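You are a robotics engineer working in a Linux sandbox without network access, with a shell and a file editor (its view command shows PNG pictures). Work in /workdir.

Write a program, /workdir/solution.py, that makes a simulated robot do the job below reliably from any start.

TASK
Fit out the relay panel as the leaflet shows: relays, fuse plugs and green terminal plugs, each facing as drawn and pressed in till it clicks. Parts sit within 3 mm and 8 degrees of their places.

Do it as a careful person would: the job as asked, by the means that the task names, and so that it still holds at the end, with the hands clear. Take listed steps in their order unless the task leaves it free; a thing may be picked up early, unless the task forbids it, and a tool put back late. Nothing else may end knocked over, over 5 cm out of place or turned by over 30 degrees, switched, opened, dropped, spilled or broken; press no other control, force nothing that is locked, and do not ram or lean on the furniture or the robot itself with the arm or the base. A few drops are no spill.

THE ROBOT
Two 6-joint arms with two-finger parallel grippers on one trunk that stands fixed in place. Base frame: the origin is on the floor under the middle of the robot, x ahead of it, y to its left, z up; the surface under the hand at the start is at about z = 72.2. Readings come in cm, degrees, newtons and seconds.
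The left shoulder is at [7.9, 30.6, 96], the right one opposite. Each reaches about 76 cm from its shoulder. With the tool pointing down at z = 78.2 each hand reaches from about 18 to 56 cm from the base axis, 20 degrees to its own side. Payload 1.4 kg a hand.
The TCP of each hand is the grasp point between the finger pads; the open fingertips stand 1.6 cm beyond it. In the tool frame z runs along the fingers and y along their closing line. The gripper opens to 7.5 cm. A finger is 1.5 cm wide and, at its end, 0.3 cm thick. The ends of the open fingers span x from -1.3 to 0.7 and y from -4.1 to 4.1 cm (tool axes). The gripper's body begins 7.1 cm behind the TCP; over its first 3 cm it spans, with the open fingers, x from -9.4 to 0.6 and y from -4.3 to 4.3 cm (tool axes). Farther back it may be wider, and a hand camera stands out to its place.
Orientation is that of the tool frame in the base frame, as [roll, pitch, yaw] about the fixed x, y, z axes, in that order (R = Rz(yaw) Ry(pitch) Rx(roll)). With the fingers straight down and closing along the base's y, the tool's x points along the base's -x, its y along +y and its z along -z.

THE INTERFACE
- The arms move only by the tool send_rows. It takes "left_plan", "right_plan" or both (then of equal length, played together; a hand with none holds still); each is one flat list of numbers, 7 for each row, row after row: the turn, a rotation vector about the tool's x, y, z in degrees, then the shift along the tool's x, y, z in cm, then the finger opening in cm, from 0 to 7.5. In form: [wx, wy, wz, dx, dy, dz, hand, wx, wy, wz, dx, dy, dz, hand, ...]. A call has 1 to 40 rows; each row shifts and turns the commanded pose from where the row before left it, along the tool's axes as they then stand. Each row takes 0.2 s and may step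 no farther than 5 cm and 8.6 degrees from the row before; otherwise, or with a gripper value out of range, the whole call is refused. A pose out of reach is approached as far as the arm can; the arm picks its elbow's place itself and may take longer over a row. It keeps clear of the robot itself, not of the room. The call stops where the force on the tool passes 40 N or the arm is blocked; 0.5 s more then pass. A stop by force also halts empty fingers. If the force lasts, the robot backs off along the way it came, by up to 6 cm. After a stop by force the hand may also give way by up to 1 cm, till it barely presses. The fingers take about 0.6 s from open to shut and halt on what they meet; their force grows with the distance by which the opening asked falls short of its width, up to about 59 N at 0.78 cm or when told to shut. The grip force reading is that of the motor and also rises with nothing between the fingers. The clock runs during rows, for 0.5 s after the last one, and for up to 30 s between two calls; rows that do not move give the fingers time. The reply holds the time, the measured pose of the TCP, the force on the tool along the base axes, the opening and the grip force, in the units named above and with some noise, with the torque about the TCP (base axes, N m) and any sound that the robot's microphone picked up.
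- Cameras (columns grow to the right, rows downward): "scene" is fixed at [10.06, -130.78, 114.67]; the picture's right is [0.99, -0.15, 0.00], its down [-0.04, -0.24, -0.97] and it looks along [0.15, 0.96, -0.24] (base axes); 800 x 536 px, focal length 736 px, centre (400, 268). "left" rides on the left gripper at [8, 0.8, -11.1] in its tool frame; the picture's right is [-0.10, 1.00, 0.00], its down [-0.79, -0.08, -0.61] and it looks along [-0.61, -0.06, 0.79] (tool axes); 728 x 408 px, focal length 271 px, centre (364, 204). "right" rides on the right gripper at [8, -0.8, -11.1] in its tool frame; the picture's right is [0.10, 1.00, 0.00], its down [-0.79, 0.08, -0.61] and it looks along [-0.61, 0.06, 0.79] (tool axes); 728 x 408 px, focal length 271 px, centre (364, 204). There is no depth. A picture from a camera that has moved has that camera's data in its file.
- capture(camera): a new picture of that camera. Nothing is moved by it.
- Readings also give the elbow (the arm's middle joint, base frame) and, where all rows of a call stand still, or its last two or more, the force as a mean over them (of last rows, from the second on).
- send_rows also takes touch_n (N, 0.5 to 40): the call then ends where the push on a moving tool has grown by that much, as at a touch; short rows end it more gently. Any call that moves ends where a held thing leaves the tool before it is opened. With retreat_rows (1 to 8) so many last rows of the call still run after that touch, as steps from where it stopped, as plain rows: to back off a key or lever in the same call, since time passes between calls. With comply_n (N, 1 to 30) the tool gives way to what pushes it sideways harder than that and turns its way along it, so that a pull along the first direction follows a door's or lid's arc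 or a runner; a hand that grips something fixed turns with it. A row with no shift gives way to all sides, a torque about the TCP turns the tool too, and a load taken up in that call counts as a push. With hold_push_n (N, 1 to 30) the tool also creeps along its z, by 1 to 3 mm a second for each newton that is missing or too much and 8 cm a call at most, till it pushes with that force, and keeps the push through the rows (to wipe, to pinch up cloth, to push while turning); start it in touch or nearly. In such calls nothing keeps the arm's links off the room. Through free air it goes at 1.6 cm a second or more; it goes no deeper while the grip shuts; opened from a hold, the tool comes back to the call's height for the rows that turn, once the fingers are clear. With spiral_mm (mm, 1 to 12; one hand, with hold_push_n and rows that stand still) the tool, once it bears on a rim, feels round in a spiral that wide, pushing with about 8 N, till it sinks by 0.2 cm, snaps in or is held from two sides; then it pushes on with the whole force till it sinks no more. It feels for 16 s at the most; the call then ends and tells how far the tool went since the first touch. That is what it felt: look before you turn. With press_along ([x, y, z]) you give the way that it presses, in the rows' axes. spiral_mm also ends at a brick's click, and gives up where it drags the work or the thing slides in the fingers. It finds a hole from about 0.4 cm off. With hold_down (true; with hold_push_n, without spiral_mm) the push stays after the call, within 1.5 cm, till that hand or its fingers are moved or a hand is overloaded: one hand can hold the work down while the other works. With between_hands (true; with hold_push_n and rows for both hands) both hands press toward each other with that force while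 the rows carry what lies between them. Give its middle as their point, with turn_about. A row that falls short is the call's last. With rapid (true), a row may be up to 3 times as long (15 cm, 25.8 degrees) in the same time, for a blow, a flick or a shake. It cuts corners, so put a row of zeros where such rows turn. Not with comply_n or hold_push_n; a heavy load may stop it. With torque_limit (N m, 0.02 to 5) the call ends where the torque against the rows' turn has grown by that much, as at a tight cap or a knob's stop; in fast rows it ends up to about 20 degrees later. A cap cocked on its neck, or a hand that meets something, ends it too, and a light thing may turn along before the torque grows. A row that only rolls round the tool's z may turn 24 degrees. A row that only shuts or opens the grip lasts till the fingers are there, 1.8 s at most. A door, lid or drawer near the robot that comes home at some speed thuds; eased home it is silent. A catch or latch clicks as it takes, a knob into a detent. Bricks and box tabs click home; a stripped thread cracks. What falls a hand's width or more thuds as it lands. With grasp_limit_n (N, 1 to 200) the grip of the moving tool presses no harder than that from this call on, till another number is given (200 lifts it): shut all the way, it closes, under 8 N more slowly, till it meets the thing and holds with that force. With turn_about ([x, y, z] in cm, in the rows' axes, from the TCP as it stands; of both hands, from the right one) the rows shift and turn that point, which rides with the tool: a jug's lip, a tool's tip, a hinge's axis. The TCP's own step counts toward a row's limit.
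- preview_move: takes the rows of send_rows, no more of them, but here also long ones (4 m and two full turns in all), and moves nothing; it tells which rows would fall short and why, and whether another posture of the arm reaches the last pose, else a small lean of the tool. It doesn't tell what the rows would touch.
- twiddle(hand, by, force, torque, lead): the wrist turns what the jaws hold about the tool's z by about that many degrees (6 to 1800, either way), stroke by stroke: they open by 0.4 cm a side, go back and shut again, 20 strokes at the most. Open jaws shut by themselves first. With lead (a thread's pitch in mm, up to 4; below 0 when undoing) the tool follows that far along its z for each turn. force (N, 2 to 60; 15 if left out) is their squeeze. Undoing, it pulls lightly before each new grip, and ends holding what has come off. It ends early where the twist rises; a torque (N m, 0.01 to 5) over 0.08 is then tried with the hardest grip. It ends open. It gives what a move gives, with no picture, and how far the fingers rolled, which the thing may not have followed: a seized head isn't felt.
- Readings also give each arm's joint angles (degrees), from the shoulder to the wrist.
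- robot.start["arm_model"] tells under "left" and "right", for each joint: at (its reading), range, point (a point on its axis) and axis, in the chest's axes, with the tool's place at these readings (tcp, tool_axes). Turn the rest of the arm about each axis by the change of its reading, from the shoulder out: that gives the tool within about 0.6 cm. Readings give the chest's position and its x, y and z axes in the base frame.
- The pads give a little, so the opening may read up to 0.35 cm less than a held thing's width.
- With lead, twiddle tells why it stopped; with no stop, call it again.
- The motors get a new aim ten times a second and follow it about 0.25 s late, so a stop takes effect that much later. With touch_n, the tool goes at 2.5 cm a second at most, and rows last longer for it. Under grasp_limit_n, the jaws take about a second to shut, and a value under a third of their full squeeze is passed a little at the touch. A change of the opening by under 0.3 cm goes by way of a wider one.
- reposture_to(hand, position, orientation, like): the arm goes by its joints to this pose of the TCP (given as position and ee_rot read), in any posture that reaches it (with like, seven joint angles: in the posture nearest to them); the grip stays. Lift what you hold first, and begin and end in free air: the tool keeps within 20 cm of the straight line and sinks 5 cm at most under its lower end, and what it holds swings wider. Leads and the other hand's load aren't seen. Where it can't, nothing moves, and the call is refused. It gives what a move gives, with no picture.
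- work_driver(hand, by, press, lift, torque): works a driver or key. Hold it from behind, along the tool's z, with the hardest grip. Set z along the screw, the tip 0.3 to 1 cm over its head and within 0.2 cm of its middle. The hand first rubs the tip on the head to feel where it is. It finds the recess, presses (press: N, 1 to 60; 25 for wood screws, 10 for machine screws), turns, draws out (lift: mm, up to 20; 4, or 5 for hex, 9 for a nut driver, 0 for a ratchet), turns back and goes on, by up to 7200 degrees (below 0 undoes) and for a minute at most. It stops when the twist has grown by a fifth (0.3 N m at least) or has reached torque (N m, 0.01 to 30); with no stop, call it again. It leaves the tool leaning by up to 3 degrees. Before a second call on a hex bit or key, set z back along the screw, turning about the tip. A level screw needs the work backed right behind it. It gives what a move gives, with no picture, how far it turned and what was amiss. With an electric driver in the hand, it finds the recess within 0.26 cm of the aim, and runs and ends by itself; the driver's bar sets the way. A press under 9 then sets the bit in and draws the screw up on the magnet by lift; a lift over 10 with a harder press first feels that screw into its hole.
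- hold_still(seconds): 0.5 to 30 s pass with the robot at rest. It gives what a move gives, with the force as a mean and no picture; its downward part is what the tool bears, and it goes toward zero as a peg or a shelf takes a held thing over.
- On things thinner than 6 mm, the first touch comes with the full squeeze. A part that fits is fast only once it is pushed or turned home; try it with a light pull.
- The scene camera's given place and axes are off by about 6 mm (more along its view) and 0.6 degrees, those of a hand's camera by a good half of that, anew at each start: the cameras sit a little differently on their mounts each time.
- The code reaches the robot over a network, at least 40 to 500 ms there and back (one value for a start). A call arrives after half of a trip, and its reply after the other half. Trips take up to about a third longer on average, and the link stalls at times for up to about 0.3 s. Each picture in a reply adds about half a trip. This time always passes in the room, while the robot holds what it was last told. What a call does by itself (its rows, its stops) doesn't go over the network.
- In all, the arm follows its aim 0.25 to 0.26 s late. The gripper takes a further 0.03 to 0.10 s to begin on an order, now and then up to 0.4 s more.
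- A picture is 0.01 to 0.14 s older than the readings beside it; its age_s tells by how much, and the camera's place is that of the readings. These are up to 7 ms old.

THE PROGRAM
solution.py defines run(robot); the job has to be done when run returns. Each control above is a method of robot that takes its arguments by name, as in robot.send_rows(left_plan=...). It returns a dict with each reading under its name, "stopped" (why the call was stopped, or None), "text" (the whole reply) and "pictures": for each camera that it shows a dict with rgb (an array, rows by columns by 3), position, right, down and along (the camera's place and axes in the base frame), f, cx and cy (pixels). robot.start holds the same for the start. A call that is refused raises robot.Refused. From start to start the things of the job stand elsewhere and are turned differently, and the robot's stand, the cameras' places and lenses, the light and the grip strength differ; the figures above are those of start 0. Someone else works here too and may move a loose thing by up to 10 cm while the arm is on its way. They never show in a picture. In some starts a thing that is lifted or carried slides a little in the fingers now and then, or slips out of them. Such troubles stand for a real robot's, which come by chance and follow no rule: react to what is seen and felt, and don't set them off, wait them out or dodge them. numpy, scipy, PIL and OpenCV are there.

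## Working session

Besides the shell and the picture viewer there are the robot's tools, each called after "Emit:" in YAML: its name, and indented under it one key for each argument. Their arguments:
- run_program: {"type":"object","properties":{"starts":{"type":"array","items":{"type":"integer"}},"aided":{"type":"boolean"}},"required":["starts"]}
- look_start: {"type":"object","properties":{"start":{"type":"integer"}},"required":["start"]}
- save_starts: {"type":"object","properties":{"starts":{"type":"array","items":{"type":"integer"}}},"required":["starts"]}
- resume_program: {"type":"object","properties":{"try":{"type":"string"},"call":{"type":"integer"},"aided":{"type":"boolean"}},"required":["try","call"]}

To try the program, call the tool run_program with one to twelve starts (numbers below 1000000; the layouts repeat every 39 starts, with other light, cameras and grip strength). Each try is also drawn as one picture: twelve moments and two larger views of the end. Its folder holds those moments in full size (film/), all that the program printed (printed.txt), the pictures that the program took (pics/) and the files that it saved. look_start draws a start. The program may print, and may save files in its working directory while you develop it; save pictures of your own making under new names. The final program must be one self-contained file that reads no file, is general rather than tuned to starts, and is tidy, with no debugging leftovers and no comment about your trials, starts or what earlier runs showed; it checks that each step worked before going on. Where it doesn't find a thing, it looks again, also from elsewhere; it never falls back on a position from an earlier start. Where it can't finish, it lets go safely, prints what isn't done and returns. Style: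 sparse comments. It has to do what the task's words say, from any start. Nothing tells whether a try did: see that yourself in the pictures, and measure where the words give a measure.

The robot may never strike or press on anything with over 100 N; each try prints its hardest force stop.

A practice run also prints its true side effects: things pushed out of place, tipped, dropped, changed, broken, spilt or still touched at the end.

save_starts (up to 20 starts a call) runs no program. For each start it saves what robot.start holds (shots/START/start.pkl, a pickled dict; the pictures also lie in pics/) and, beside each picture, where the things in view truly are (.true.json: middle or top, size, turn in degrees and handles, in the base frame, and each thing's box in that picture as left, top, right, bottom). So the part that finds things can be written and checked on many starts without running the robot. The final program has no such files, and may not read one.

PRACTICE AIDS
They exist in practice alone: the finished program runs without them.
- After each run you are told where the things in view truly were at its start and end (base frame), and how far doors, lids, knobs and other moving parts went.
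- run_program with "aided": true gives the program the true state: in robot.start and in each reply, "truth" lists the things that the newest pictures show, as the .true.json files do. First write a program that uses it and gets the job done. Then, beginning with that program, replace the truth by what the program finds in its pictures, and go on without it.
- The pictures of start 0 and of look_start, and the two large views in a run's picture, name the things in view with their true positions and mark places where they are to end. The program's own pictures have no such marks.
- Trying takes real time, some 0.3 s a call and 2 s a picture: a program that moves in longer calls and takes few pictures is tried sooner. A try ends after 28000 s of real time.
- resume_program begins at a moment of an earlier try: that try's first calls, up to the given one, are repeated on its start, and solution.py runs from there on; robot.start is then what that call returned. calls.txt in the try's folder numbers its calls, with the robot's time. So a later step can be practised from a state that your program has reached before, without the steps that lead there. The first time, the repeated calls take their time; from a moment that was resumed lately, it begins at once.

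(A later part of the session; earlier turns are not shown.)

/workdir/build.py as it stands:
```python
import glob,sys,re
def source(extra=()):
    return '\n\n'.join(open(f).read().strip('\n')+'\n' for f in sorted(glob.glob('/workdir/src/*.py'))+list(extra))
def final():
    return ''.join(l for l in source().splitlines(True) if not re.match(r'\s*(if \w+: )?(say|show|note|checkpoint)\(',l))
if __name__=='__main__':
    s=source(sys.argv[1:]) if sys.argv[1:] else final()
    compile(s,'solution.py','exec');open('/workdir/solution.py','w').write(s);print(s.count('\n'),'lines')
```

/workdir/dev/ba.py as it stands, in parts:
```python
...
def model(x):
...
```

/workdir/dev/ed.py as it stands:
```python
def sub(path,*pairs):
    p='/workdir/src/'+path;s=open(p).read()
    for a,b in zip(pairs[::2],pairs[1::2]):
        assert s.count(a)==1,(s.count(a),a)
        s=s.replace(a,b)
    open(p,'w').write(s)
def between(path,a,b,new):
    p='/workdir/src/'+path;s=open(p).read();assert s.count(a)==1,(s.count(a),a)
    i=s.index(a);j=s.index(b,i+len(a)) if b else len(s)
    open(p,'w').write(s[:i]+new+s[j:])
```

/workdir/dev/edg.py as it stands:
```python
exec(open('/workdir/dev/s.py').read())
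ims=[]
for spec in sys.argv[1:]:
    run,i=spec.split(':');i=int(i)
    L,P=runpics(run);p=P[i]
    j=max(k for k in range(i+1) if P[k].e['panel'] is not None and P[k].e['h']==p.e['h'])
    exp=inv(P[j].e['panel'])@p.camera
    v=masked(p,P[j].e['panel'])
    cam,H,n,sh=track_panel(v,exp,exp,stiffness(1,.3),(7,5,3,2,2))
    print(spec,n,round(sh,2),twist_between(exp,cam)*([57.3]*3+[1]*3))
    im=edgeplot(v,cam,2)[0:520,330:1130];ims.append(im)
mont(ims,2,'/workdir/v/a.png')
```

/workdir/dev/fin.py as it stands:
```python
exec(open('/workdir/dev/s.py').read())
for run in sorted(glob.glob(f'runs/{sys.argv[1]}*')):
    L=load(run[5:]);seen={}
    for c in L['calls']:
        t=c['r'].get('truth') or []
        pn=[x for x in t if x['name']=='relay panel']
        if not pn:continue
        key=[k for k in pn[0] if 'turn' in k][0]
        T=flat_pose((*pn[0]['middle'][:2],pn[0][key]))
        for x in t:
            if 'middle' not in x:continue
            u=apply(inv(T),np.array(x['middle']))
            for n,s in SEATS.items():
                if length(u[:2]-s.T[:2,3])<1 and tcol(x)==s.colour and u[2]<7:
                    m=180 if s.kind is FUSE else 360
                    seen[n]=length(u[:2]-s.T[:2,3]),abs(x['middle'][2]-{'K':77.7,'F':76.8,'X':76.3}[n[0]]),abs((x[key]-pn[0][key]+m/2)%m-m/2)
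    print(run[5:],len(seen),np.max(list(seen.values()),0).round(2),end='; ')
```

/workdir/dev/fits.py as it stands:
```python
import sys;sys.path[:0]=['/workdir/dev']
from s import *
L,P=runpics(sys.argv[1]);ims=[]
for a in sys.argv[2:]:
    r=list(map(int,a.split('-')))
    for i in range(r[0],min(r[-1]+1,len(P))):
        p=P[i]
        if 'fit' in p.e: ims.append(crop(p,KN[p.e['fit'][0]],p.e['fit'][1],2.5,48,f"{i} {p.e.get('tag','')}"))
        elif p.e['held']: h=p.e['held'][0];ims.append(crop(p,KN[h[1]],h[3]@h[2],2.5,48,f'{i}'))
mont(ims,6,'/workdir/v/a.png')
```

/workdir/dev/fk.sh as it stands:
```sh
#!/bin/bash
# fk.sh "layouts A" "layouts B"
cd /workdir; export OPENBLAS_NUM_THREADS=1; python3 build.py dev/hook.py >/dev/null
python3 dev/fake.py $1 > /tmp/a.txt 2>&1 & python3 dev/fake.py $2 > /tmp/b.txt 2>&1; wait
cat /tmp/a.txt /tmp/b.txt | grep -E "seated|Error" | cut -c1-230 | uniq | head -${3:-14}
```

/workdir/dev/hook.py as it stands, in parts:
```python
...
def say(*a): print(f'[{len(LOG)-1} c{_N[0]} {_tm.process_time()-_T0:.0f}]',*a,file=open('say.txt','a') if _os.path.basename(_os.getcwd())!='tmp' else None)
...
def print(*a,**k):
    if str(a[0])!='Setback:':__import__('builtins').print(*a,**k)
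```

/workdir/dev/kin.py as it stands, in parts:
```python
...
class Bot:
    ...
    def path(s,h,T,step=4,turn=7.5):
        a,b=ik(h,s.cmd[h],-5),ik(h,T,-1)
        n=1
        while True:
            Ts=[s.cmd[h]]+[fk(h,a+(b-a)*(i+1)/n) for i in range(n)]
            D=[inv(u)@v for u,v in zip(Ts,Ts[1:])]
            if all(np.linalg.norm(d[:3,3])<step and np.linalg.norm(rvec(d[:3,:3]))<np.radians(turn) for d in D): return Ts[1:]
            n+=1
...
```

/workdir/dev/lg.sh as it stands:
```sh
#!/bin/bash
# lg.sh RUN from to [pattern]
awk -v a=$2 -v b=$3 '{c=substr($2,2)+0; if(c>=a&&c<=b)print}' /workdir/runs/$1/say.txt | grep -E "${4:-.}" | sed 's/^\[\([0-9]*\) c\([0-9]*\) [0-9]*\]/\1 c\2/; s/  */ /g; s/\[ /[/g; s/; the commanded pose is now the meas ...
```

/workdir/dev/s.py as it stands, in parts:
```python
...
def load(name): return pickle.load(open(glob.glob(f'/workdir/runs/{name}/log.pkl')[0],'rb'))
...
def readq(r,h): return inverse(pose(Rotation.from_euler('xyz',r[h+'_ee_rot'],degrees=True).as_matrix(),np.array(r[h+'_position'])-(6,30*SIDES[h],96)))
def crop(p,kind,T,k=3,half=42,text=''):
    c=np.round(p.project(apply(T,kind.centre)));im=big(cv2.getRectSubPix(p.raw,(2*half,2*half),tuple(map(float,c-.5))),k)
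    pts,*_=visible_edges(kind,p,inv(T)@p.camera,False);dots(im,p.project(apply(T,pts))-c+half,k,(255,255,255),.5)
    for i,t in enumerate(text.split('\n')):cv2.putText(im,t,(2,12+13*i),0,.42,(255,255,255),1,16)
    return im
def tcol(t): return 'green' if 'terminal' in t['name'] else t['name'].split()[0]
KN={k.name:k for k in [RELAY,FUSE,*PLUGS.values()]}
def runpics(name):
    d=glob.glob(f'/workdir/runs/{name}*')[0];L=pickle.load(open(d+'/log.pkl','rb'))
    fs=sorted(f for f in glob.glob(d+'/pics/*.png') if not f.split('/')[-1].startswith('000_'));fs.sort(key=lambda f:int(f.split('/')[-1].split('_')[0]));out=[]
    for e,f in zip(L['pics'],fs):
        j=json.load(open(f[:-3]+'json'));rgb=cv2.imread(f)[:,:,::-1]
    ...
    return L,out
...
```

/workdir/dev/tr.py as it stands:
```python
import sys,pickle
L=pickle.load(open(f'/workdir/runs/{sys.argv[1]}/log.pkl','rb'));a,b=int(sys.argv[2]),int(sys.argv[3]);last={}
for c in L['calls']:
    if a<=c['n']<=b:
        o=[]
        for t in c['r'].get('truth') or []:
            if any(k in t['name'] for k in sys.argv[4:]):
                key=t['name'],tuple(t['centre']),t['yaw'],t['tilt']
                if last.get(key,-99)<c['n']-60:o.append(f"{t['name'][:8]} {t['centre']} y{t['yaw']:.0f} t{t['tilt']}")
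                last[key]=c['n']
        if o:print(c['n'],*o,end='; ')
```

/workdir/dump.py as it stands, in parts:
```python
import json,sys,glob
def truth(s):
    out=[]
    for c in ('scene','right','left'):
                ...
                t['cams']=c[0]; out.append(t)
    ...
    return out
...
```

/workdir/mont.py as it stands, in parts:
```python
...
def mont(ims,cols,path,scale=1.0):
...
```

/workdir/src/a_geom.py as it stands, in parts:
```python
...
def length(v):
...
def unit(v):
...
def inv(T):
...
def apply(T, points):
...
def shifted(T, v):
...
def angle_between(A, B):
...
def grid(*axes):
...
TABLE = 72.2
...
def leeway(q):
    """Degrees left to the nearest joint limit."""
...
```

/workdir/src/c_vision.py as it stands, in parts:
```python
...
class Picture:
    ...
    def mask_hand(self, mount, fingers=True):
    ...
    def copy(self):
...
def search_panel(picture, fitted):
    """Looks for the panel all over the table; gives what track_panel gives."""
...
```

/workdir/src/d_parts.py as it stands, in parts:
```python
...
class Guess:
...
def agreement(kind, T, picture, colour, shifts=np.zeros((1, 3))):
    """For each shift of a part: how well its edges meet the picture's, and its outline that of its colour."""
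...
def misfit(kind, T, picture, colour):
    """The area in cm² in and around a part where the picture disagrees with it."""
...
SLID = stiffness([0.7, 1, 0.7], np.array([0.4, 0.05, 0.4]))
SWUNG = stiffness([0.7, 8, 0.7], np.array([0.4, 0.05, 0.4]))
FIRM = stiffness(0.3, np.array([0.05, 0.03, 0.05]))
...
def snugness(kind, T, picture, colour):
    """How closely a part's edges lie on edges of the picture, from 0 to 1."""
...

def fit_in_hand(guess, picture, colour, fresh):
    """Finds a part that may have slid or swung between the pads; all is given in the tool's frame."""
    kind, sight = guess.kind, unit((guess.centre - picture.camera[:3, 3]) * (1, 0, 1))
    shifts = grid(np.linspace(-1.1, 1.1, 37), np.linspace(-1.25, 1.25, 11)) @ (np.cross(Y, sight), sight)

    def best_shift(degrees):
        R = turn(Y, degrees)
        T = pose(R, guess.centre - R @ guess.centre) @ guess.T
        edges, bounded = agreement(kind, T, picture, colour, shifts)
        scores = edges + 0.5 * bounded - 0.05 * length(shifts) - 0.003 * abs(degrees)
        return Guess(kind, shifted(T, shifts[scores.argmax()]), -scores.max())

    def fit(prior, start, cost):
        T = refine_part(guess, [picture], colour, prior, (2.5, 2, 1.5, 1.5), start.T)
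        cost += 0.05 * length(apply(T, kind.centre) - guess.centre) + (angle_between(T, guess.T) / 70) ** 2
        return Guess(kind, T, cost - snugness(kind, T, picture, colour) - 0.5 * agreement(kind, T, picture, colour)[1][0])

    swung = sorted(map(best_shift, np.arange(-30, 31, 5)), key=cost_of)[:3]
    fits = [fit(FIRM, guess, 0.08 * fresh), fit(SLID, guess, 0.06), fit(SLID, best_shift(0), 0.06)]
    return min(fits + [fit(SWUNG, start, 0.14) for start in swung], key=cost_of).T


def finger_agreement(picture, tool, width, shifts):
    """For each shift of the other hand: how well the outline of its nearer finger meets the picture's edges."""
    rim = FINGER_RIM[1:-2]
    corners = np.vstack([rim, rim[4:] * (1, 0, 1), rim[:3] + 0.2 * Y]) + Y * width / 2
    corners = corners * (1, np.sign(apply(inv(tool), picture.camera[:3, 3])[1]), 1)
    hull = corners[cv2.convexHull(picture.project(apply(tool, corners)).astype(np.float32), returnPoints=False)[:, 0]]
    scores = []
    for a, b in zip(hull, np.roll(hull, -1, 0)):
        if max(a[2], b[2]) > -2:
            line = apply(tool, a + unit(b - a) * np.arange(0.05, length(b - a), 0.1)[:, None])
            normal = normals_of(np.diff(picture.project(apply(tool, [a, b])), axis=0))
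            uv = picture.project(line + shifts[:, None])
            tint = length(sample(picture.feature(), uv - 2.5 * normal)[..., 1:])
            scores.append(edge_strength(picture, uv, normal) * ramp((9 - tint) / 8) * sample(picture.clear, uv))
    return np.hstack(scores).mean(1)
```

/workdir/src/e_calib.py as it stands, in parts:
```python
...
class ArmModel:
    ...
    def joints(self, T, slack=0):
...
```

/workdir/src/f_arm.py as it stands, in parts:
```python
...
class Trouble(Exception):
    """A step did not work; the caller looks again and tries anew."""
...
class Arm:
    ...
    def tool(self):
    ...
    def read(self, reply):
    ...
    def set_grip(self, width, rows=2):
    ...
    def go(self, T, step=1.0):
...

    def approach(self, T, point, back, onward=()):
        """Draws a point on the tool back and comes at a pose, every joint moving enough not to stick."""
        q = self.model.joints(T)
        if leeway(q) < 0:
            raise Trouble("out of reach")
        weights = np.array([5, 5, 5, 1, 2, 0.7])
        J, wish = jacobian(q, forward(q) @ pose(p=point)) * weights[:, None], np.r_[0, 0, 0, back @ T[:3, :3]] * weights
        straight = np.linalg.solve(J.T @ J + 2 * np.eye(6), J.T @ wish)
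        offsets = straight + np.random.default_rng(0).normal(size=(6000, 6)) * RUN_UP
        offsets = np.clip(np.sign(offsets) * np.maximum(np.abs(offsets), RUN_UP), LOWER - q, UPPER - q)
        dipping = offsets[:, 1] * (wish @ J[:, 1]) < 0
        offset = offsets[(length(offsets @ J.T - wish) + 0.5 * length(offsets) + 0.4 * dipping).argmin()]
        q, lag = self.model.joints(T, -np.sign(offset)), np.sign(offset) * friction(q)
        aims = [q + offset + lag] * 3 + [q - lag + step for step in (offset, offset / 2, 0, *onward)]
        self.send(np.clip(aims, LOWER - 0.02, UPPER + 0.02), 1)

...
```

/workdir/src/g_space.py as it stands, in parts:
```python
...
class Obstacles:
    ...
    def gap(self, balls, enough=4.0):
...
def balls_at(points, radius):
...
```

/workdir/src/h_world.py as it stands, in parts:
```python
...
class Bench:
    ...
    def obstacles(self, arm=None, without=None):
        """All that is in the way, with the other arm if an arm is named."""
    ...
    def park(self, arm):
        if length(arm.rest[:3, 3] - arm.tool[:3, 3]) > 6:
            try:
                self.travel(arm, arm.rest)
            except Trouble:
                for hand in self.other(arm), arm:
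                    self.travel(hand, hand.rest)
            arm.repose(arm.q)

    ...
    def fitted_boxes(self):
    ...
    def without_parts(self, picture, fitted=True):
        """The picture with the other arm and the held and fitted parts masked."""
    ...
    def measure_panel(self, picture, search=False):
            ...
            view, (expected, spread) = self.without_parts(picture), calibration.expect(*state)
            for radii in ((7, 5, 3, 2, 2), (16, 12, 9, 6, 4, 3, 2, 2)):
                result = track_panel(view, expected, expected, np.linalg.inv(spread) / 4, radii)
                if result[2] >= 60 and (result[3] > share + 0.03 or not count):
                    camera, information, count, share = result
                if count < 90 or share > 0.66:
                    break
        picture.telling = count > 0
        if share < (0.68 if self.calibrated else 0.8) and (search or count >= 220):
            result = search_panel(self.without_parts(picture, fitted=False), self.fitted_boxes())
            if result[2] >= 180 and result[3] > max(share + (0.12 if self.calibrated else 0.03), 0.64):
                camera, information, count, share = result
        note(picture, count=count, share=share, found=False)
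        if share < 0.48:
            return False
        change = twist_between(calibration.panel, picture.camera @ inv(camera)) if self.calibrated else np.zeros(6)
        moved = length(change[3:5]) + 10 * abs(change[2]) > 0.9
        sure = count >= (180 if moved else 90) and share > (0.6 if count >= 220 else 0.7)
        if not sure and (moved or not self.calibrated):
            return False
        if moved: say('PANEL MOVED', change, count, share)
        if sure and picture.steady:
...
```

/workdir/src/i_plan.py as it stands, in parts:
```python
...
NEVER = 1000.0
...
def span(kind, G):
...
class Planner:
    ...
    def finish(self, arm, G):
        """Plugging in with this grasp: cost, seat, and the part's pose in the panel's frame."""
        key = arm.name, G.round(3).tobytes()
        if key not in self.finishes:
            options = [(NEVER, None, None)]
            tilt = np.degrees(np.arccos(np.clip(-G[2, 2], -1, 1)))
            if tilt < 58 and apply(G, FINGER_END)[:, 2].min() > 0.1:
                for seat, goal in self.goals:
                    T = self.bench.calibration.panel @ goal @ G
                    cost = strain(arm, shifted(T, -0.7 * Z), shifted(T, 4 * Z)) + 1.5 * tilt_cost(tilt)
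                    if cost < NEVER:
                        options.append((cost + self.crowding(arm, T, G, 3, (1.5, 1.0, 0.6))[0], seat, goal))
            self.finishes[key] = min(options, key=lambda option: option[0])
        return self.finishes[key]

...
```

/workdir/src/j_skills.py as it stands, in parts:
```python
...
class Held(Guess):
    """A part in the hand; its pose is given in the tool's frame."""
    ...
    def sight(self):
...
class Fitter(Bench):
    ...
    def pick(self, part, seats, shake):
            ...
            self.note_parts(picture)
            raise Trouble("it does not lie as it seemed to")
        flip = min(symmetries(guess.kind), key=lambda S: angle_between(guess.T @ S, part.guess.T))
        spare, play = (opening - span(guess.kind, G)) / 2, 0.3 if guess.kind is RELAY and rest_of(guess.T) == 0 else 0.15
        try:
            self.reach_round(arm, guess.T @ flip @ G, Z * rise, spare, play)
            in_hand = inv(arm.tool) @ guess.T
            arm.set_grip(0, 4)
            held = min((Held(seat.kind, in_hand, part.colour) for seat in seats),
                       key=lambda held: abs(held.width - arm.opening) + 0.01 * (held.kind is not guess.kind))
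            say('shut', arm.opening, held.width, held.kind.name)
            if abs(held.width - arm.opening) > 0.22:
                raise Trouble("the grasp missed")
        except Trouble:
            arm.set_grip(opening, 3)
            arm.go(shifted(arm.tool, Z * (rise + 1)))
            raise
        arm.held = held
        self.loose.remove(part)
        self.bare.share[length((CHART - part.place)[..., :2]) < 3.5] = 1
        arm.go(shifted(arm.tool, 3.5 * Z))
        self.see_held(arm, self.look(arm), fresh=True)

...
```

```bash
cd /workdir && export OPENBLAS_NUM_THREADS=1; cat dev/tr.py | tail -6; W=140 dev/lg.sh 028_start108 84 140 | grep -v " held " | head -60
```

```text
        for t in c['r'].get('truth') or []:
            if any(k in t['name'] for k in sys.argv[4:]):
                key=t['name'],tuple(t['centre']),t['yaw'],t['tilt']
                if last.get(key,-99)<c['n']-60:o.append(f"{t['name'][:8]} {t['centre']} y{t['yaw']:.0f} t{t['tilt']}")
                last[key]=c['n']
        if o:print(c['n'],*o,end='; ')
31 c84 press 18 [0.4 0. -0.1] [59.08 15.45 77.28]
31 c86 tamp
32 c93 press 14 [3.5 -1.3 -0.5] [59.04 15.36 77.28]
32 c94 press 22 [-1.1 1.1 -0.1] [58.78 15.43 76.73]
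32 c96 tamp
33 c103 press 14 [-1.6 1.8 -0.1] [58.94 15.65 77.26]
33 c104 press 26 [1.2 0.1 0. ] [58.69 15.71 76.59]
33 c106 tamp
34 c113 press 14 [3.2 1.2 -0.2] [58.96 15.56 77.08]
34 c114 press 26 [1.6 0.1 -0.4] [59.23 15.6 76.74]
35 c118 SEATED K1?
35 c118 ck pick
36 c120 examine orange [('relay', 0, 7.8), ('relay', 1, 8.5)] snug 0.27 [56.21 17.17 74.76]
37 c122 examine orange [('relay', 3, 3.2), ('relay', 2, 7.5)] snug 0.94 [56.12 16.55 76.34]
37 c122 pick left 6.110448604033161 [0. 1. 0.] [-1. 0. -0.] 5.0
38 c124 review orange snug 0.60 [0.34 0.08 0.04]
38 c128 reached [0.05 0.07 0.07] [0. 0. 0.]
38 c129 shut 2.76 2.7000000000053026 relay
39 c131 next [1000. 6.1 7.7]
39 c131 ck hand over
39 c131 meet [29.4 -12.04 93.44] [-1. -0. -0.] [0. 0.69 -0.72]
39 c133 TROUBLE the part slipped out carry_on hand_over:2016 travel follow send
39 c133 ck pick
40 c137 TROUBLE the part is no longer there pick:1958 examine
40 c137 ck pick
```

```bash
cd /workdir && export OPENBLAS_NUM_THREADS=1; sed -i "s/key=\[k for k in pn\[0\] if 'turn' in k\]\[0\]/key='yaw'/; s/'middle'/'centre'/g" dev/fin.py; python3 dev/fin.py 028; echo; W=140 dev/lg.sh 028_start108 58 78 | head -60; python3 dev/tr.py 028_start108 60 80 orange; python3 dev/fits.py 028_start108 26-31
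```

```text
028_start108 10 [0.1 0.1 1. ]; 028_start196 10 [0.21 0.1  1.  ]; 028_start39 10 [0.12 0.   1.  ]; 028_start42 10 [0.16 0.   1.  ]; 028_start43 10 [0.19 0.   1.  ]; 028_start44 10 [0.14 0.   2.  ]; 028_start45 10 [0.1 0.  1. ]; 028_start46 10 [0.08 0.   1.  ]; 028_start60 10 [0.11 0.   1.  ]; 028_start64 10 [0.13 0.1  1.  ]; 028_start75 10 [0.13 0.   1.  ]; 028_start92 10 [0.11 0.   1.  ]; 
25 c58 review orange snug 0.93 [0.04 -0.13 -0.06]
25 c60 reached [0.19 -0. 0.21] [0. 0. 0.]
25 c61 shut 2.08 2.100000000005554 relay
26 c63 held orange 0.87 [0.41 21.2 -0.48] [0.24 -0.02 0.74] 2.08
26 c63 next [4.5 1000. 5.4]
27 c65 held orange 0.82 [0.02 0. -0.04] [-0.01 -0. -0.02] 2.08
27 c65 sight [-0.96 0.37 -0.45 0.17 -0.62 4.89] [-0.06 0.06 0.06]
27 c66 ck plug in K1
28 c67 held orange 0.76 [0.01 0.01 -0.01] [0. -0. -0.01] 2.08
28 c67 sight [-1.43 0.36 -0.35 0.14 -0.61 1.43] [-0.05 -0.03 0. ]
29 c69 held orange 0.72 [0.02 0.02 -0.02] [0. -0. -0.] 2.08
29 c69 sight [-0.21 0.09 0.47 -0.27 0.16 0.16] [0.22 -0.08 -0.02]
29 c69 touch [-0.02 0.27 -0.58] 
29 c70 press 14 [-1.2 1.1 5.3] [59.99 15.25 75.59]
29 c71 press 19 [-2.1 0.7 6.1] [60.1 15.37 75.56]
30 c73 held orange 0.72 [0.04 0.01 -0.04] [-0. 0. -0.] 2.08
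30 c73 sight [1.24 0.15 0.55 -0.21 0.51 0.17] [-0.04 0. 0.04]
30 c76 tamp
60 orange r [37.4, 9.5, 74.4] y-160 t0 orange r [38.9, 21.1, 74.4] y-117 t0; 61 orange r [37.5, 9.6, 74.4] y-160 t1; 62 orange r [37.3, 9.7, 77.5] y-160 t1; 63 orange r [37.2, 9.7, 77.5] y-160 t1; 64 orange r [57.6, 15.8, 83.2] y-91 t21; 66 orange r [57.6, 15.9, 79.7] y-91 t21; 67 orange r [57.6, 15.9, 79.8] y-91 t21; 68 orange r [58.4, 16.3, 78.5] y-90 t22; 70 orange r [58.5, 16.2, 78.5] y-90 t23; 71 orange r [58.6, 16.2, 78.5] y-90 t23; 72 orange r [58.6, 16.2, 78.5] y-90 t24; 75 orange r [55.0, 16.8, 76.5] y180 t119; 
```

View /workdir/v/a.png

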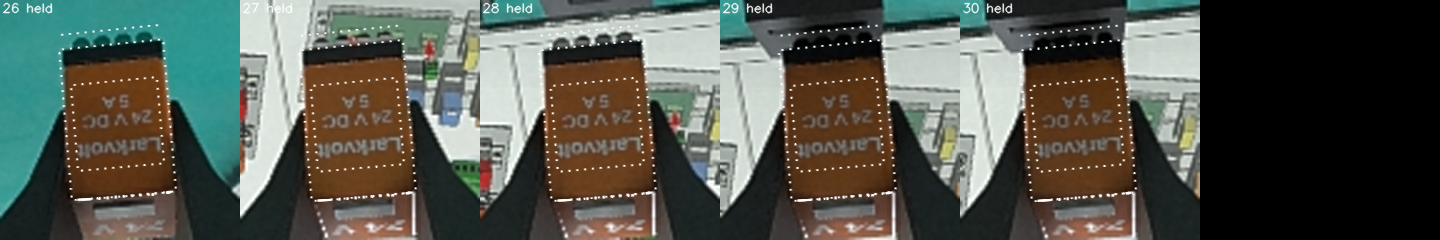

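```bash
cd /workdir && export OPENBLAS_NUM_THREADS=1; cat > dev/sw.py <<'E'
exec(open('/workdir/dev/s.py').read())
n=0;cases=[]
for run in sorted(glob.glob('runs/'+sys.argv[1]+'_*')):
    L=load(run[5:]);caps=[c for c in L['calls'] if c['call']=='capture']
    if run.endswith('024_start79'):continue
    for i,(e,c) in enumerate(zip(L['pics'],caps)):
        if e.get('tag')!='held':continue
        h=[x for x in e['held'] if x[0]==e['h']][0];T=e['fit'][1];tool=e['camera']@inv(e['mount']);T0=tool@h[2];k=KN[h[1]];n+=1
        ts=[t for t in c['r'].get('truth') or [] if tcol(t)==e['colour'] and length(np.array(t['centre'])-T[:3,3])<6]
        tl=[np.degrees(np.arccos(x[2,2].clip(-1,1))) for x in (T0,T)]
        tt=min(ts,key=lambda t:length(np.array(t['centre'])-T[:3,3]))['tilt'] if ts else np.nan
        d=length(apply(T-T0,k.centre))
        if angle_between(T,T0)>7 or d>.75:print(run[6:].replace('_start','.'),i,k.name[:5],L['pics'][i-1].get('tag','-')[:3],'turn %.0f shift %.2f tilt %.0f>%.0f true %.0f'%(angle_between(T,T0),d,*tl,tt))
print(n)
E
python3 dev/sw.py '02[1478]'
```

```text
21.40 171 5 way rev turn 11 shift 0.30 tilt 90>79 true nan
21.56 26 relay rev turn 2 shift 1.11 tilt 1>2 true nan
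21.56 37 relay hel turn 2 shift 0.96 tilt 0>2 true nan
27.100 63 relay hel turn 8 shift 1.08 tilt 2>7 true 5
27.58 47 relay hel turn 23 shift 1.00 tilt 1>24 true 1
27.72 66 relay rev turn 20 shift 0.34 tilt 1>21 true 1
27.72 76 relay - turn 1 shift 0.80 tilt 29>30 true 30
27.72 121 5 way rev turn 8 shift 0.12 tilt 0>8 true 10
27.74 56 relay hel turn 20 shift 0.67 tilt 1>22 true 0
27.74 217 3 way hel turn 8 shift 0.12 tilt 91>99 true 89
28.108 26 relay rev turn 21 shift 0.78 tilt 2>23 true 1
28.196 157 5 way rev turn 8 shift 0.16 tilt 90>81 true 89
28.43 57 relay hel turn 22 shift 0.70 tilt 1>23 true 0
28.75 27 relay hel turn 21 shift 0.50 tilt 1>21 true 1
28.92 51 relay rev turn 8 shift 0.54 tilt 2>10 true 1
2492
```

```bash
cd /workdir && export OPENBLAS_NUM_THREADS=1; cat > /tmp/a.py <<'E'
exec(open('/workdir/dev/s.py').read())
src=open('src/d_parts.py').read();f=src[src.index('def fit_in_hand'):src.index('def finger_agreement')].replace('return min(fits + [fit(SWUNG, start, 0.14) for start in swung], key=cost_of).T','return fits + [min([fit(SWUNG, start, 0.14) for start in swung],key=cost_of)]');exec(f)
ims=[]
for run,i in [('021_start40',171),('027_start100',63),('027_start58',47),('027_start72',66),('027_start72',121),('027_start74',56),('027_start74',217),('028_start108',26),('028_start196',157),('028_start43',57),('028_start75',27),('028_start92',51)]:
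    L,P=runpics(run);p=P[i];e=p.e;h=[x for x in e['held'] if x[0]==e['h']][0];k=KN[h[1]];c=e['colour']
    v=p.copy();v.camera=e['mount'];v.mask_hand(e['mount'],False);w=p.copy();w.camera=e['mount']
    fs=fit_in_hand(Guess(k,h[2]),v,c,P[i-1].e.get('tag')!='held');fs=[min(fs[:3],key=cost_of),fs[3]]
    print(run[1:],i,*['| c%.2f s%.2f b%.2f m%.1f'%(g.cost,snugness(k,g.T,v,c),agreement(k,g.T,v,c)[1][0],misfit(k,g.T,w,c)) for g in fs])
    ims+=[crop(v,k,g.T,1.8,50,run[9:]) for g in fs]
mont(ims,8,'/workdir/v/a.png')
E
python3 /tmp/a.py
```

```text
21_start40 171 | c-1.07 s0.88 b0.50 m0.4 | c-1.21 s0.92 b0.93 m0.2
27_start100 63 | c-0.87 s0.73 b0.52 m2.1 | c-0.88 s0.80 b0.56 m1.7
27_start58 47 | c-0.88 s0.71 b0.35 m0.8 | c-0.88 s0.86 b0.65 m3.0
27_start72 66 | c-0.84 s0.73 b0.38 m1.2 | c-0.92 s0.84 b0.63 m2.9
27_start72 121 | c-1.04 s0.69 b0.83 m1.2 | c-1.06 s0.78 b0.88 m0.7
27_start74 56 | c-0.88 s0.65 b0.47 m0.7 | c-0.88 s0.79 b0.70 m1.3
27_start74 217 | c-1.05 s0.85 b0.40 m0.6 | c-1.09 s0.88 b0.74 m0.7
28_start108 26 | c-0.93 s0.80 b0.39 m1.3 | c-0.96 s0.87 b0.72 m2.9
28_start196 157 | c-0.96 s0.84 b0.37 m0.7 | c-1.08 s0.83 b0.82 m0.6
28_start43 57 | c-0.95 s0.74 b0.41 m0.3 | c-0.97 s0.89 b0.70 m2.4
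28_start75 27 | c-0.98 s0.73 b0.51 m0.6 | c-0.99 s0.87 b0.74 m2.6
28_start92 51 | c-1.02 s0.75 b0.67 m0.7 | c-1.06 s0.80 b0.87 m0.7
```

View /workdir/v/a.png

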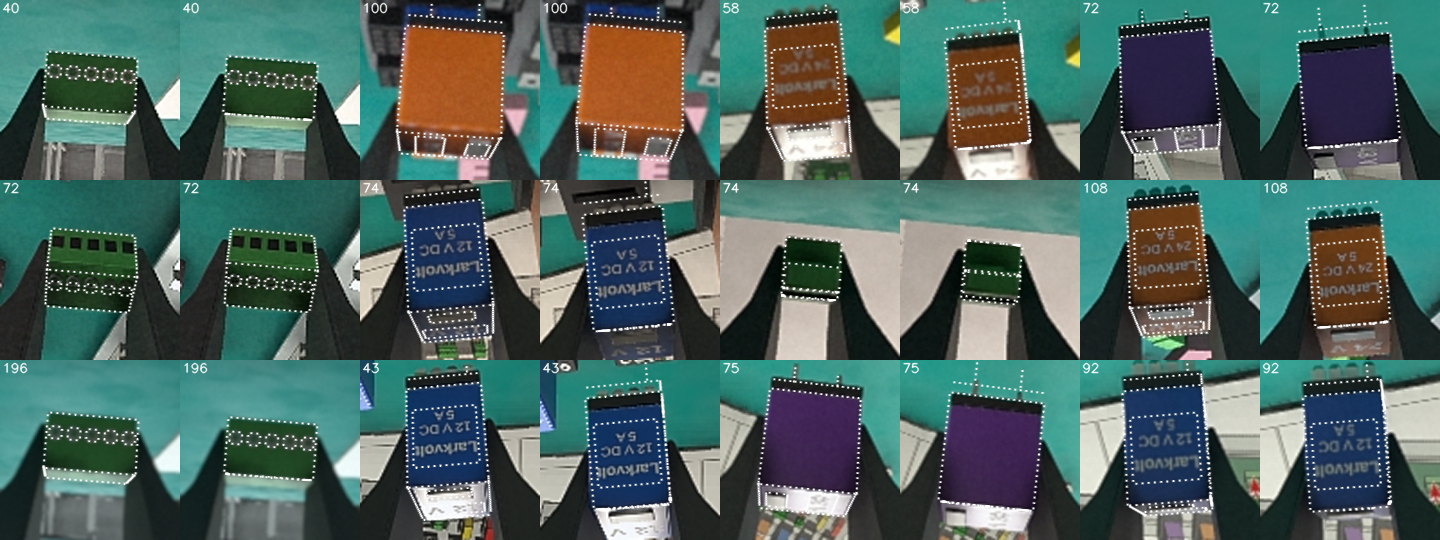

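```bash
cd /workdir && export OPENBLAS_NUM_THREADS=1; python3 - <<'E'
import sys;sys.path[:0]=['/workdir/dev']
from ed import *
between('d_parts.py','''        return Guess(kind, T, cost - snugness(kind, T, picture, colour) - 0.5''','def finger_agreement','''        result = Guess(kind, T, cost - snugness(kind, T, picture, colour))
        result.cover = agreement(kind, T, picture, colour)[1][0]
        return result

    slid = [fit(FIRM, guess, 0.08 * fresh), fit(SLID, guess, 0.06), fit(SLID, best_shift(0), 0.06)]
    swung = [fit(SWUNG, start, 0.14) for start in sorted(map(best_shift, np.arange(-30, 31, 5)), key=cost_of)[:3]]
    rivals = [min(fits, key=lambda g: g.cost - 0.5 * g.cover) for fits in (slid, swung)]
    # A glaring face has no colour, so a close outline is no reason to swing that face out of sight.
    return min(rivals, key=lambda g: g.cost - 0.5 * min(g.cover, 0.45) + 0.1 * misfit(kind, g.T, picture, colour)).T


''')
E
cat > /tmp/b.py <<'E'
exec(open('/workdir/dev/s.py').read())
for run,i in [('021_start40',171),('027_start100',63),('027_start58',47),('027_start72',66),('027_start72',121),('027_start74',56),('027_start74',217),('028_start108',26),('028_start196',157),('028_start43',57),('028_start75',27),('028_start92',51)]:
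    L,P=runpics(run);p=P[i];e=p.e;h=[x for x in e['held'] if x[0]==e['h']][0];k=KN[h[1]];c=e['colour']
    v=p.copy();v.camera=e['mount'];v.mask_hand(e['mount'],False)
    print(round(angle_between(h[2],fit_in_hand(Guess(k,h[2]),v,c,P[i-1].e.get('tag')!='held'))),end=' ')
E
python3 /tmp/b.py; echo; W=110; for a in "196 232 240" "60 172 179" "64 210 217"; do set -- $a; dev/lg.sh 028_start$1 $2 $3 'TROUB|sight|touch'; done; dev/lg.sh 028_start92 172 200 | grep -v examine;  python3 dev/tr.py 028_start92 172 200 blue; echo; dev/lg.sh 028_start39 155 163; dev/lg.sh 028_start108 400 520 'MOVED|put down|pick [lr]|next'
```

```text
1 8 0 0 8 0 0 1 0 0 0 1 
75 c232 sight [0.43 -0.04 -0.16 -0.14 0.37 0.57] [0.28 -0.16 0.01]
75 c232 touch [0.2 0.13 -0.18] 
76 c234 sight [-0.06 0.15 -0.03 -0.2 0.16 0.68] [0.26 -0.18 -0.05]
76 c234 touch [-0.02 0.2 -0.07] 
77 c236 sight [0.37 -0.12 0.03 -0.05 0.47 0.62] [0.27 -0.18 -0.05]
77 c236 touch [0.29 0.03 -0.13] 
78 c238 TROUBLE the panel is not seen carry_on plug_in:2167 press_home touch_down sight_seat
62 c173 sight [2.65 0.72 0.98 -0.36 -0.11 4.94] [-0.04 0.05 -0.11]
63 c175 sight [1.27 0.63 -0.06 -0.36 0.13 1.74] [0.01 0.15 -0.05]
64 c177 TROUBLE the panel is not seen carry_on plug_in:2167 press_home touch_down sight_seat
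70 c211 sight [0.83 -1.16 -0.08 0.27 0.45 1.43] [0. 0. 0.]
71 c213 sight [-0.8 -0.64 0.62 0.02 -0.29 0.7 ] [0. -0.03 -0.13]
71 c213 touch [-0.01 0.17 -0.07] 
72 c215 TROUBLE the panel is not seen carry_on plug_in:2167 press_home touch_down sight_seat
60 c173 SEATED K3
60 c173 ck pick
62 c177 pick left 11.162990950069034 [-0.31 -0.95 -0.02] [-0.78 0.27 -0.56] 5.64632542744312
63 c179 review blue snug 0.86 [-0.22 0.06 -0.14]
63 c183 reached [0.19 -0.11 0.04] [0.25 0.24 0.45]
63 c184 shut 3.13 2.7000000000024706 relay
63 c186 TROUBLE the grasp missed pick:1985
63 c186 ck pick
65 c190 pick left 10.890442328952894 [-0.31 -0.95 -0.02] [-0.78 0.27 -0.56] 5.6310415546084975
66 c192 review blue snug 0.81 [-0.13 -0.06 -0.03]
66 c197 reached [-0.12 -0.05 -0.05] [0.19 0.33 0.43]
66 c198 shut 3.22 2.700000000002454 relay
66 c200 TROUBLE the grasp missed pick:1985
66 c200 ck pick
172 blue rel [66.5, 51.7, 75.1] y-116 t0 blue rel [42.9, 11.2, 77.7] y92 t0; 184 blue rel [66.6, 51.7, 75.1] y-120 t0; 185 blue rel [66.6, 51.6, 75.1] y-118 t0; 198 blue rel [66.6, 51.6, 75.1] y-118 t1; 
55 c161 TROUBLE out of reach pick:1988 go line
55 c161 ck pick
123 c416 pick right 9.315504204467159 [0. -1. 0.] [0.64 0. -0.77] 5.201508957116098
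125 c425 next [1000. 1000. 6.1]
125 c425 put down [40.24 1.8 72.85]
126 c427 PANEL MOVED [-0.04 0.07 1.43 13.08 20.47 -0.83] 236 0.75
127 c436 pick right 21.012011885415337 [0. -1. -0.] [1. 0. -0.] 5.200404989856571
129 c447 next [1000. 1000. 19.9]
129 c447 put down [38.35 3.25 72.85]
131 c458 pick right 0.791301479994664 [-0. -1. -0.] [0.98 -0. -0.21] 4.5055669301428205
133 c469 next [1000. 1000. 19.9]
133 c469 put down [38.89 3.56 72.85]
135 c480 pick left 20.99417588191516 [0. 1. -0.] [1. -0. -0.] 5.200318370916106
137 c489 next [1000. 1000. 19.9]
137 c489 put down [38.35 1.55 72.85]
139 c498 PANEL MOVED [-0. 0. -1.41 -23.92 9.62 -0.12] 232 0.8577586206896551
139 c498 pick left 6.369983556324456 [0. 1. -0.] [1. -0. -0.] 5.202778761431661
141 c507 next [1000. 1000. 5.6]
141 c507 put down [38.16 5.8 72.85]
143 c516 pick right 2.4785558614540792 [0. -1. 0.] [1. 0. -0.] 5.2
```

```bash
cd /workdir && export OPENBLAS_NUM_THREADS=1; cat > /tmp/b.py <<'E'
exec(open('/workdir/dev/s.py').read())
L=load('028_start39')
for c in L['calls'][157:164]:
    for h in c['hands']:print(c['n'],np.degrees(readq(c['r'],h)).round(1),c['r'][h+'_position'])
for r,i in (('196',78),('60',64),('64',72)):print([(e['count'],round(e['share'],2)) for e in load('028_start'+r)['pics'][i-2:i+1]])
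E
python3 /tmp/b.py | sed 's/np.float64//g'; sed -i 's/im=edgeplot(v,cam,2)\[0:520,330:1130\]/im=edgeplot(v,cam,1)[:300]/' dev/edg.py; python3 dev/edg.py 028_start108:126 028_start196:78 028_start60:64 028_start64:72
```

```text
158 [ 52.7  77.  -59.1  49.6  13.9 -29.5] [39.99, 17.69, 76.38]
159 [ 52.8  78.6 -61.4  50.9  14.  -29.4] [39.84, 17.73, 75.93]
160 [ 52.7  79.1 -65.3  54.4  14.3 -29.4] [39.88, 17.78, 77.23]
161 [ 52.7  79.5 -66.2  54.9  14.3 -29.4] [39.88, 17.78, 77.23]
162 [-22.9   2.   13.6  70.6   0.6 -10.1] [29.17, -40.43, 97.31]
164 [ 12.3  13.3  39.5  40.6 -12.   28.2] [28.13, 33.37, 81.98]
[(304, (0.58)), (299, (0.56)), (323, (0.47))]
[(165, (0.58)), (204, (0.54)), (204, (0.42))]
[(0, 0), (87, (0.52)), (88, (0.4))]
028_start108:126 203 0.88 [ 0.006 -0.136  0.022  0.117 -0.007  0.046]
028_start196:78 304 0.55 [ 0.026 -0.126 -0.076 -0.032  0.115  0.013]
028_start60:64 200 0.38 [ 0.353  0.264 -0.131  0.044  0.121 -0.206]
028_start64:72 83 0.43 [-0.124  0.089 -0.256 -0.007  0.047  0.072]
```

View /workdir/v/a.png

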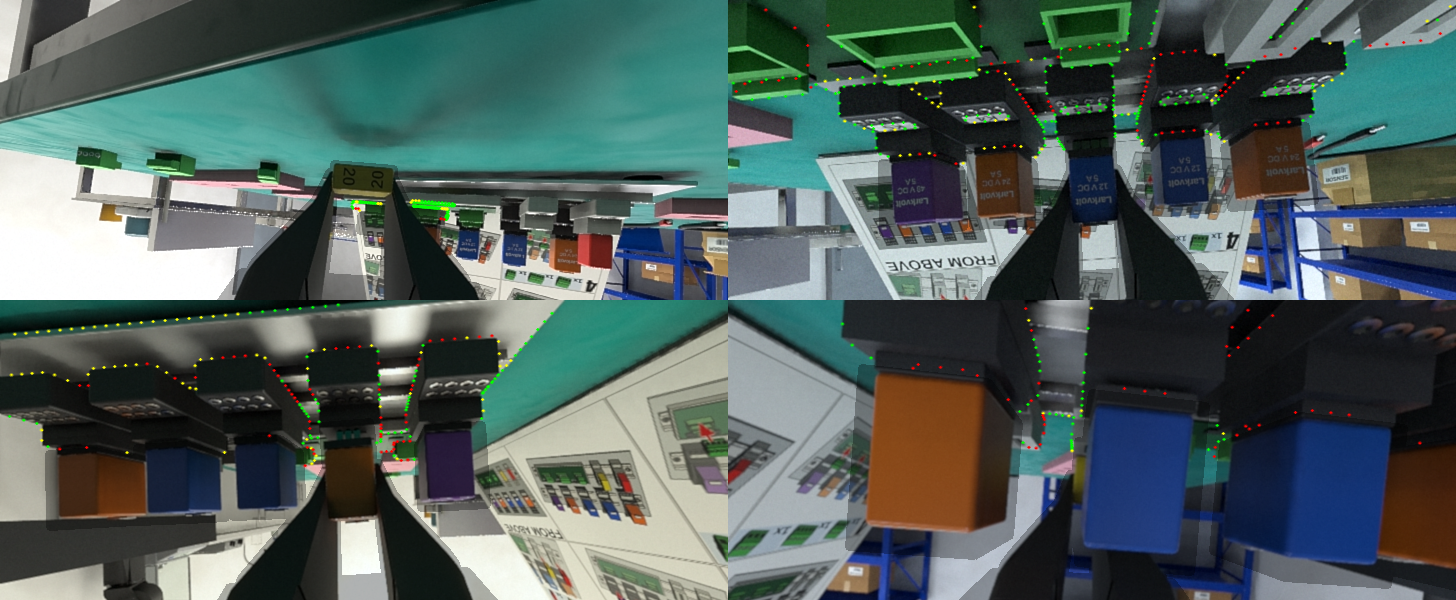

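```bash
cd /workdir && export OPENBLAS_NUM_THREADS=1; grep -n "shifted(arm.tool" src/*.py | cut -c1-140; sed -n '/^def shifted/,/^$/p' src/a_geom.py; python3 - <<'E'
import sys,re;sys.path[:0]=['/workdir/dev']
from ed import *
sub('h_world.py','''        if share < (0.68 if self.calibrated else 0.8) and (search or count >= 220):
            result = search_panel(self.without_parts(picture, fitted=False), self.fitted_boxes())
            if result[2] >= 180 and result[3] > max(share + (0.12 if self.calibrated else 0.03), 0.64):
''','''        if share < (0.68 if self.calibrated else 0.8) and (search or count >= 220) and picture.camera[2, 3] > TABLE + 11:
            result = search_panel(self.without_parts(picture, fitted=False), self.fitted_boxes())
            from_above = unit(result[0][:3, 3])[2] > 0.35
            if from_above and result[2] >= 180 and result[3] > max(share + (0.12 if self.calibrated else 0.03), 0.64):
''','share < 0.48','share < 0.38')
sub('f_arm.py','''    def approach(self''','''    def lift(self, height):
        """Goes straight up, or as nearly so as the joints allow."""
        asides = grid(*[np.linspace(-1.5, 1.5, 11)] * 2, (0,))
        poses = shifted(self.tool, asides + height * Z)
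        self.go(poses[(length(asides) + 10 * (leeway(self.model.joints(poses)) < 0)).argmin()])

    def approach(self''')
s=open('/workdir/src/j_skills.py').read()
s=re.sub(r'arm\.go\(shifted\(arm\.tool, ([\d.]+) \* Z\)\)',r'arm.lift(\1)',s).replace('arm.go(shifted(arm.tool, Z * (rise + 1)))','arm.lift(rise + 1)')
open('/workdir/src/j_skills.py','w').write(s)
between('j_skills.py','''            held = min((Held(seat.kind, in_hand''','''        except Trouble:
            arm.set_grip(opening''','''            if Held(guess.kind, in_hand, part.colour).width + 0.22 < arm.opening < span(guess.kind, G):
                arm.lift(1.2)  # a part gripped askew turns only once it is out of its slot
            held = min((Held(seat.kind, in_hand, part.colour) for seat in seats),
                       key=lambda held: abs(held.width - arm.opening) + 0.01 * (held.kind is not guess.kind))
            say('shut', arm.opening, held.width, held.kind.name)
            if abs(held.width - arm.opening) > 0.22:
                arm.go(guess.T @ inv(in_hand), 0.4)
                raise Trouble("the grasp missed")
''')
sub('i_plan.py','''                    if cost < NEVER:
                        options.append((cost + self.crowding''','''                    if cost < NEVER:
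                        sight = np.linspace(apply(T, arm.mount[:3, 3]), apply(T @ inv(G), 0.8 * Z), 15)
                        cost += 3 * (self.obstacles.gap(balls_at(sight, 0.1)) < 0)
                        options.append((cost + self.crowding''')
E
W=110 dev/lg.sh 028_start108 300 330 | grep -v held
```

```text
src/j_skills.py:130:            arm.go(shifted(arm.tool, Z * (rise + 1)))
src/j_skills.py:135:        arm.go(shifted(arm.tool, 3.5 * Z))
src/j_skills.py:230:        arm.go(shifted(arm.tool, 3.5 * Z))
src/j_skills.py:279:            arm.go(shifted(arm.tool, 2 * Z))
src/j_skills.py:296:        arm.go(shifted(arm.tool, 3 * Z))
src/k_main.py:38:                    arm.go(shifted(arm.tool, 3 * Z + 1.5 * X * (arm.tool[0, 3] < 27 and arm.tool[2, 3] > TABLE + 6)))
def shifted(T, v):
    return pose(T[..., :3, :3], T[..., :3, 3] + v)

91 c300 review orange snug 0.90 [0.15 -0.27 0.05]
91 c304 reached [-0.02 -0.14 0.13] [0. 0. 0.]
91 c305 shut 2.73 2.700000000003176 relay
92 c307 next [1000. 5.3 8.3]
92 c307 ck hand over
92 c307 meet [25.82 -4.84 81.94] [-1. -0. -0.] [0. 0.69 -0.72]
92 c309 TROUBLE the part slipped out carry_on hand_over:2016 travel follow send
92 c309 ck pick
93 c311 examine orange [('relay', 0, 4.7), ('relay', 0, 4.9)] snug 0.22 [27.44 -1.57 74.75]
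94 c313 examine orange [('relay', 0, 10.0), ('relay', 0, 10.2)] snug 0.02 [28.32 3.11 74.76]
95 c315 examine orange [('relay', 0, 14.6), ('relay', 0, 15.0)] snug 0.06 [27.51 1.38 74.76]
95 c315 TROUBLE it does not look like the part pick:1958 examine
95 c315 ck pick
96 c319 examine orange [('relay', 3, 2.7), ('relay', 2, 3.8)] snug 0.89 [39.12 1.62 73.21]
96 c319 pick right 5.8575151920029445 [0. 1. 0.] [-0.98 0. 0.21] 5.0
97 c323 review orange snug 0.91 [-0.02 -0.15 -0.04]
97 c326 reached [-0.06 -0.02 0.09] [0. 0. 0.]
97 c327 shut 2.73 2.7000000000026287 relay
98 c329 next [1000. 5.3 8.4]
98 c329 ck hand over
98 c329 meet [29.31 -13.56 85.12] [-1. -0. -0.] [0. 0.69 -0.72]
```

```bash
cd /workdir && dev/fk.sh "25 1" "30 14"; cp solution.py dev/sol_029.py
```

```text
25 seated 9 clock 954 cpu 89 trouble {} hits []
1 seated 9 clock 1379 cpu 111 trouble {} hits [('panel', -0.7, 53), ('table', -0.9, 53), ('panel', -0.6, 54)]
30 seated 10 clock 607 cpu 73 trouble {} hits []
14 seated 10 clock 666 cpu 67 trouble {} hits []
```

```bash
cd /workdir && cat /tmp/a.txt | cut -c1-250 | head; grep -E "SEATED|TROUB" /tmp/fake25.txt /tmp/fake1.txt | cut -c10-60 | tr '\n' ' '; grep -n -E "seated|snap" dev/fake.py | cut -c1-260
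```

```text
25 seated 9 clock 954 cpu 89 trouble {} hits []
1 seated 9 clock 1379 cpu 111 trouble {} hits [('panel', -0.7, 53), ('table', -0.9, 53), ('panel', -0.6, 54)]
25.txt:[28 c72 15] SEATED K4 25.txt:[33 c90 19] SEATED K3 25.txt:[38 c108 21] SEATED K5 25.txt:[43 c126 24] SEATED K1 25.txt:[49 c146 31] SEATED K2 25.txt:[63 c198 38] SEATED F2 25.txt:[73 c234 44] TROUBLE the other hand does not 25.txt:[76 c245 45] TROUBLE the other hand does not 25.txt:[79 c256 46] TROUBLE the other hand does not 25.txt:[86 c283 50] TROUBLE the other hand does not 25.txt:[89 c294 51] TROUBLE the other hand does not 25.txt:[92 c305 52] TROUBLE the other hand does not 25.txt:[99 c332 55] TROUBLE the other hand does not 25.txt:[102 c343 56] TROUBLE the other hand does no 25.txt:[105 c354 57] TROUBLE the other hand does no 25.txt:[112 c381 60] TROUBLE the other hand does no 25.txt:[115 c392 62] TROUBLE the other hand does no 25.txt:[118 c403 63] TROUBLE the other hand does no 25.txt:[125 c430 66] TROUBLE the other hand does no 25.txt:[128 c441 67] TROUBLE the other hand does no 25.txt:[131 c452 69] TROUBLE the other hand does no 25.txt:[138 c479 72] TROUBLE the other hand does no 25.txt:[141 c490 73] TROUBLE the other hand does no 25.txt:[152 c533 78] SEATED X3 25.txt:[162 c569 83] SEATED X2 25.txt:[172 c605 87] SEATED X1 1.txt:[32 c88 19] SEATED K1 1.txt:[37 c106 22] SEATED K4 1.txt:[46 c142 27] SEATED K5 1.txt:[54 c165 30] TROUBLE the part is not over its 1.txt:[57 c177 31] SEATED K2 1.txt:[62 c195 34] SEATED K3 1.txt:[72 c231 37] SEATED F2 1.txt:[82 c267 42] SEATED F1 1.txt:[92 c303 48] TROUBLE the other hand does not  1.txt:[95 c314 49] TROUBLE the other hand does not  1.txt:[98 c325 50] TROUBLE the other hand does not  1.txt:[105 c352 54] TROUBLE the other hand does not 1.txt:[108 c363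 55] TROUBLE the other hand does not 1.txt:[111 c374 56] TROUBLE the other hand does not 1.txt:[122 c417 62] TROUBLE the other hand does not 1.txt:[125 c428 63] TROUBLE the other hand does not 1.txt:[128 c439 64] TROUBLE the other hand does not 1.txt:[139 c482 69] SEATED X1 1.txt:[145 c502 72] TROUBLE the other hand does not 1.txt:[148 c513 73] TROUBLE the other hand does not 1.txt:[151 c524 73] TROUBLE the other hand does not 1.txt:[162 c569 78] SEATED X3 1.txt:[172 c603 83] TROUBLE the other hand does not 1.txt:[175 c614 84] TROUBLE the other hand does not 1.txt:[178 c625 85] TROUBLE the other hand does not 1.txt:[185 c652 88] TROUBLE the other hand does not 1.txt:[188 c663 89] TROUBLE the other hand does not 1.txt:[191 c674 90] TROUBLE the other hand does not 1.txt:[202 c721 95] TROUBLE the other hand does not 1.txt:[205 c732 96] TROUBLE the other hand does not 1.txt:[208 c743 97] TROUBLE the other hand does not 1.txt:[215 c770 100] TROUBLE the other hand does no 1.txt:[218 c781 101] TROUBLE the other hand does no 1.txt:[221 c792 102] TROUBLE the other hand does no 1.txt:[228 c819 105] TROUBLE the other hand does no 1.txt:[231 c830 106] TROUBLE the other hand does no 1.txt:[234 c841 107] TROUBLE the other hand does no 18:            parts.append(dict(k=k,c=tcol(t),T=pose(R,t['centre']-R@k.bounds.mean(0)),by={},seated=False))
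41:        if any(h in p['by'] and p['seated'] for p in s.parts):return True
44:            if h in p['by'] and not p['seated']:p['T']=t@p['by'][h]
59:                    if not p['by'] and not p['seated']:
70:              if h in p['by'] and not p['seated']:
75:                        s.q[h]=s.m[h].joints(G@inv(p['by'][h]));p['T']=G;p['seated']=True;s.clock+=4;H=dict(heard='snap')
122:        print(n,'seated',sum(p['seated'] for p in r.parts),'clock',round(r.clock),'cpu',round(time.time()-t),'trouble',dict(__import__('collections').Counter(l[9:40].strip() for l in open(f'/tmp/fake{n}.txt') if l.startswith('Setback'))),'hits',list({(a,c)
```

```bash
cd /workdir && grep -E "c2(1[5-9]|2|3[0-4])" /tmp/fake25.txt | cut -c1-130|head -9; grep -E "c(29[3-9]|30[0-3]) " /tmp/fake1.txt | cut -c1-130; sed -n 80,112p dev/fake.py | cut -c1-200 | grep -n -i -E "offer|snug"; grep -h " meet " runs/028*/say.txt | sed 's/.*\] \[/[/' | tr -d '[]' | awk '{printf "%d\n", atan2(sqrt($1*$1+$2*$2),-$3)*57.3+.5}' | sort -n | uniq -c | tr '\n' ' '
```

```text
[67 c216 42] ck pick
[68 c218 42] examine red [('fuse ', 2, -0.3), ('fuse ', 2, 1.5)] snug 0.95 [ 50.38 -28.4   73.05]
[68 c218 42] pick right 4.6016666666666675 [ 0. -1.  0.] [ 1.  0. -0.] 5.2
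[69 c220 43] review red  snug 0.92 [0.   0.19 0.01]
[69 c222 43] reached [-0.   -0.01  0.01] [0. 0. 0.]
[69 c223 43] shut 2.9 2.900000000000826 fuse plug
[70 c225 43] held red   0.86 [ 0.11  0.15 -0.01] [0.02 0.   0.04] 2.9
[70 c225 43] next [1000.     4.6    7.7]
[70 c225 43] ck hand over
[89 c294 47] held green   0.83 [ 0.06  0.04 -0.09] [ 0.04 -0.01 -0.05] 1.424
[89 c294 48] next [1000.     4.8    7.9]
[89 c294 48] ck hand over
[89 c294 48] meet [ 38.02 -15.39  81.34] [-1. -0. -0.] [ 0.    0.52 -0.86]
[90 c296 48] held green   0.83 [ 0.01  0.   -0.01] [ 0. -0. -0.] 1.424
[91 c299 48] offered green  snug 0.11 [-0.15  0.03 -0.19]
[92 c301 48] offered green  snug 0.00 [-0.16  0.02 -0.25]
[92 c303 48] TROUBLE the other hand does not see the part well carry_on hand_over:2045
     19 0      16 12      12 22       8 31       3 38       5 44       1 50 
```

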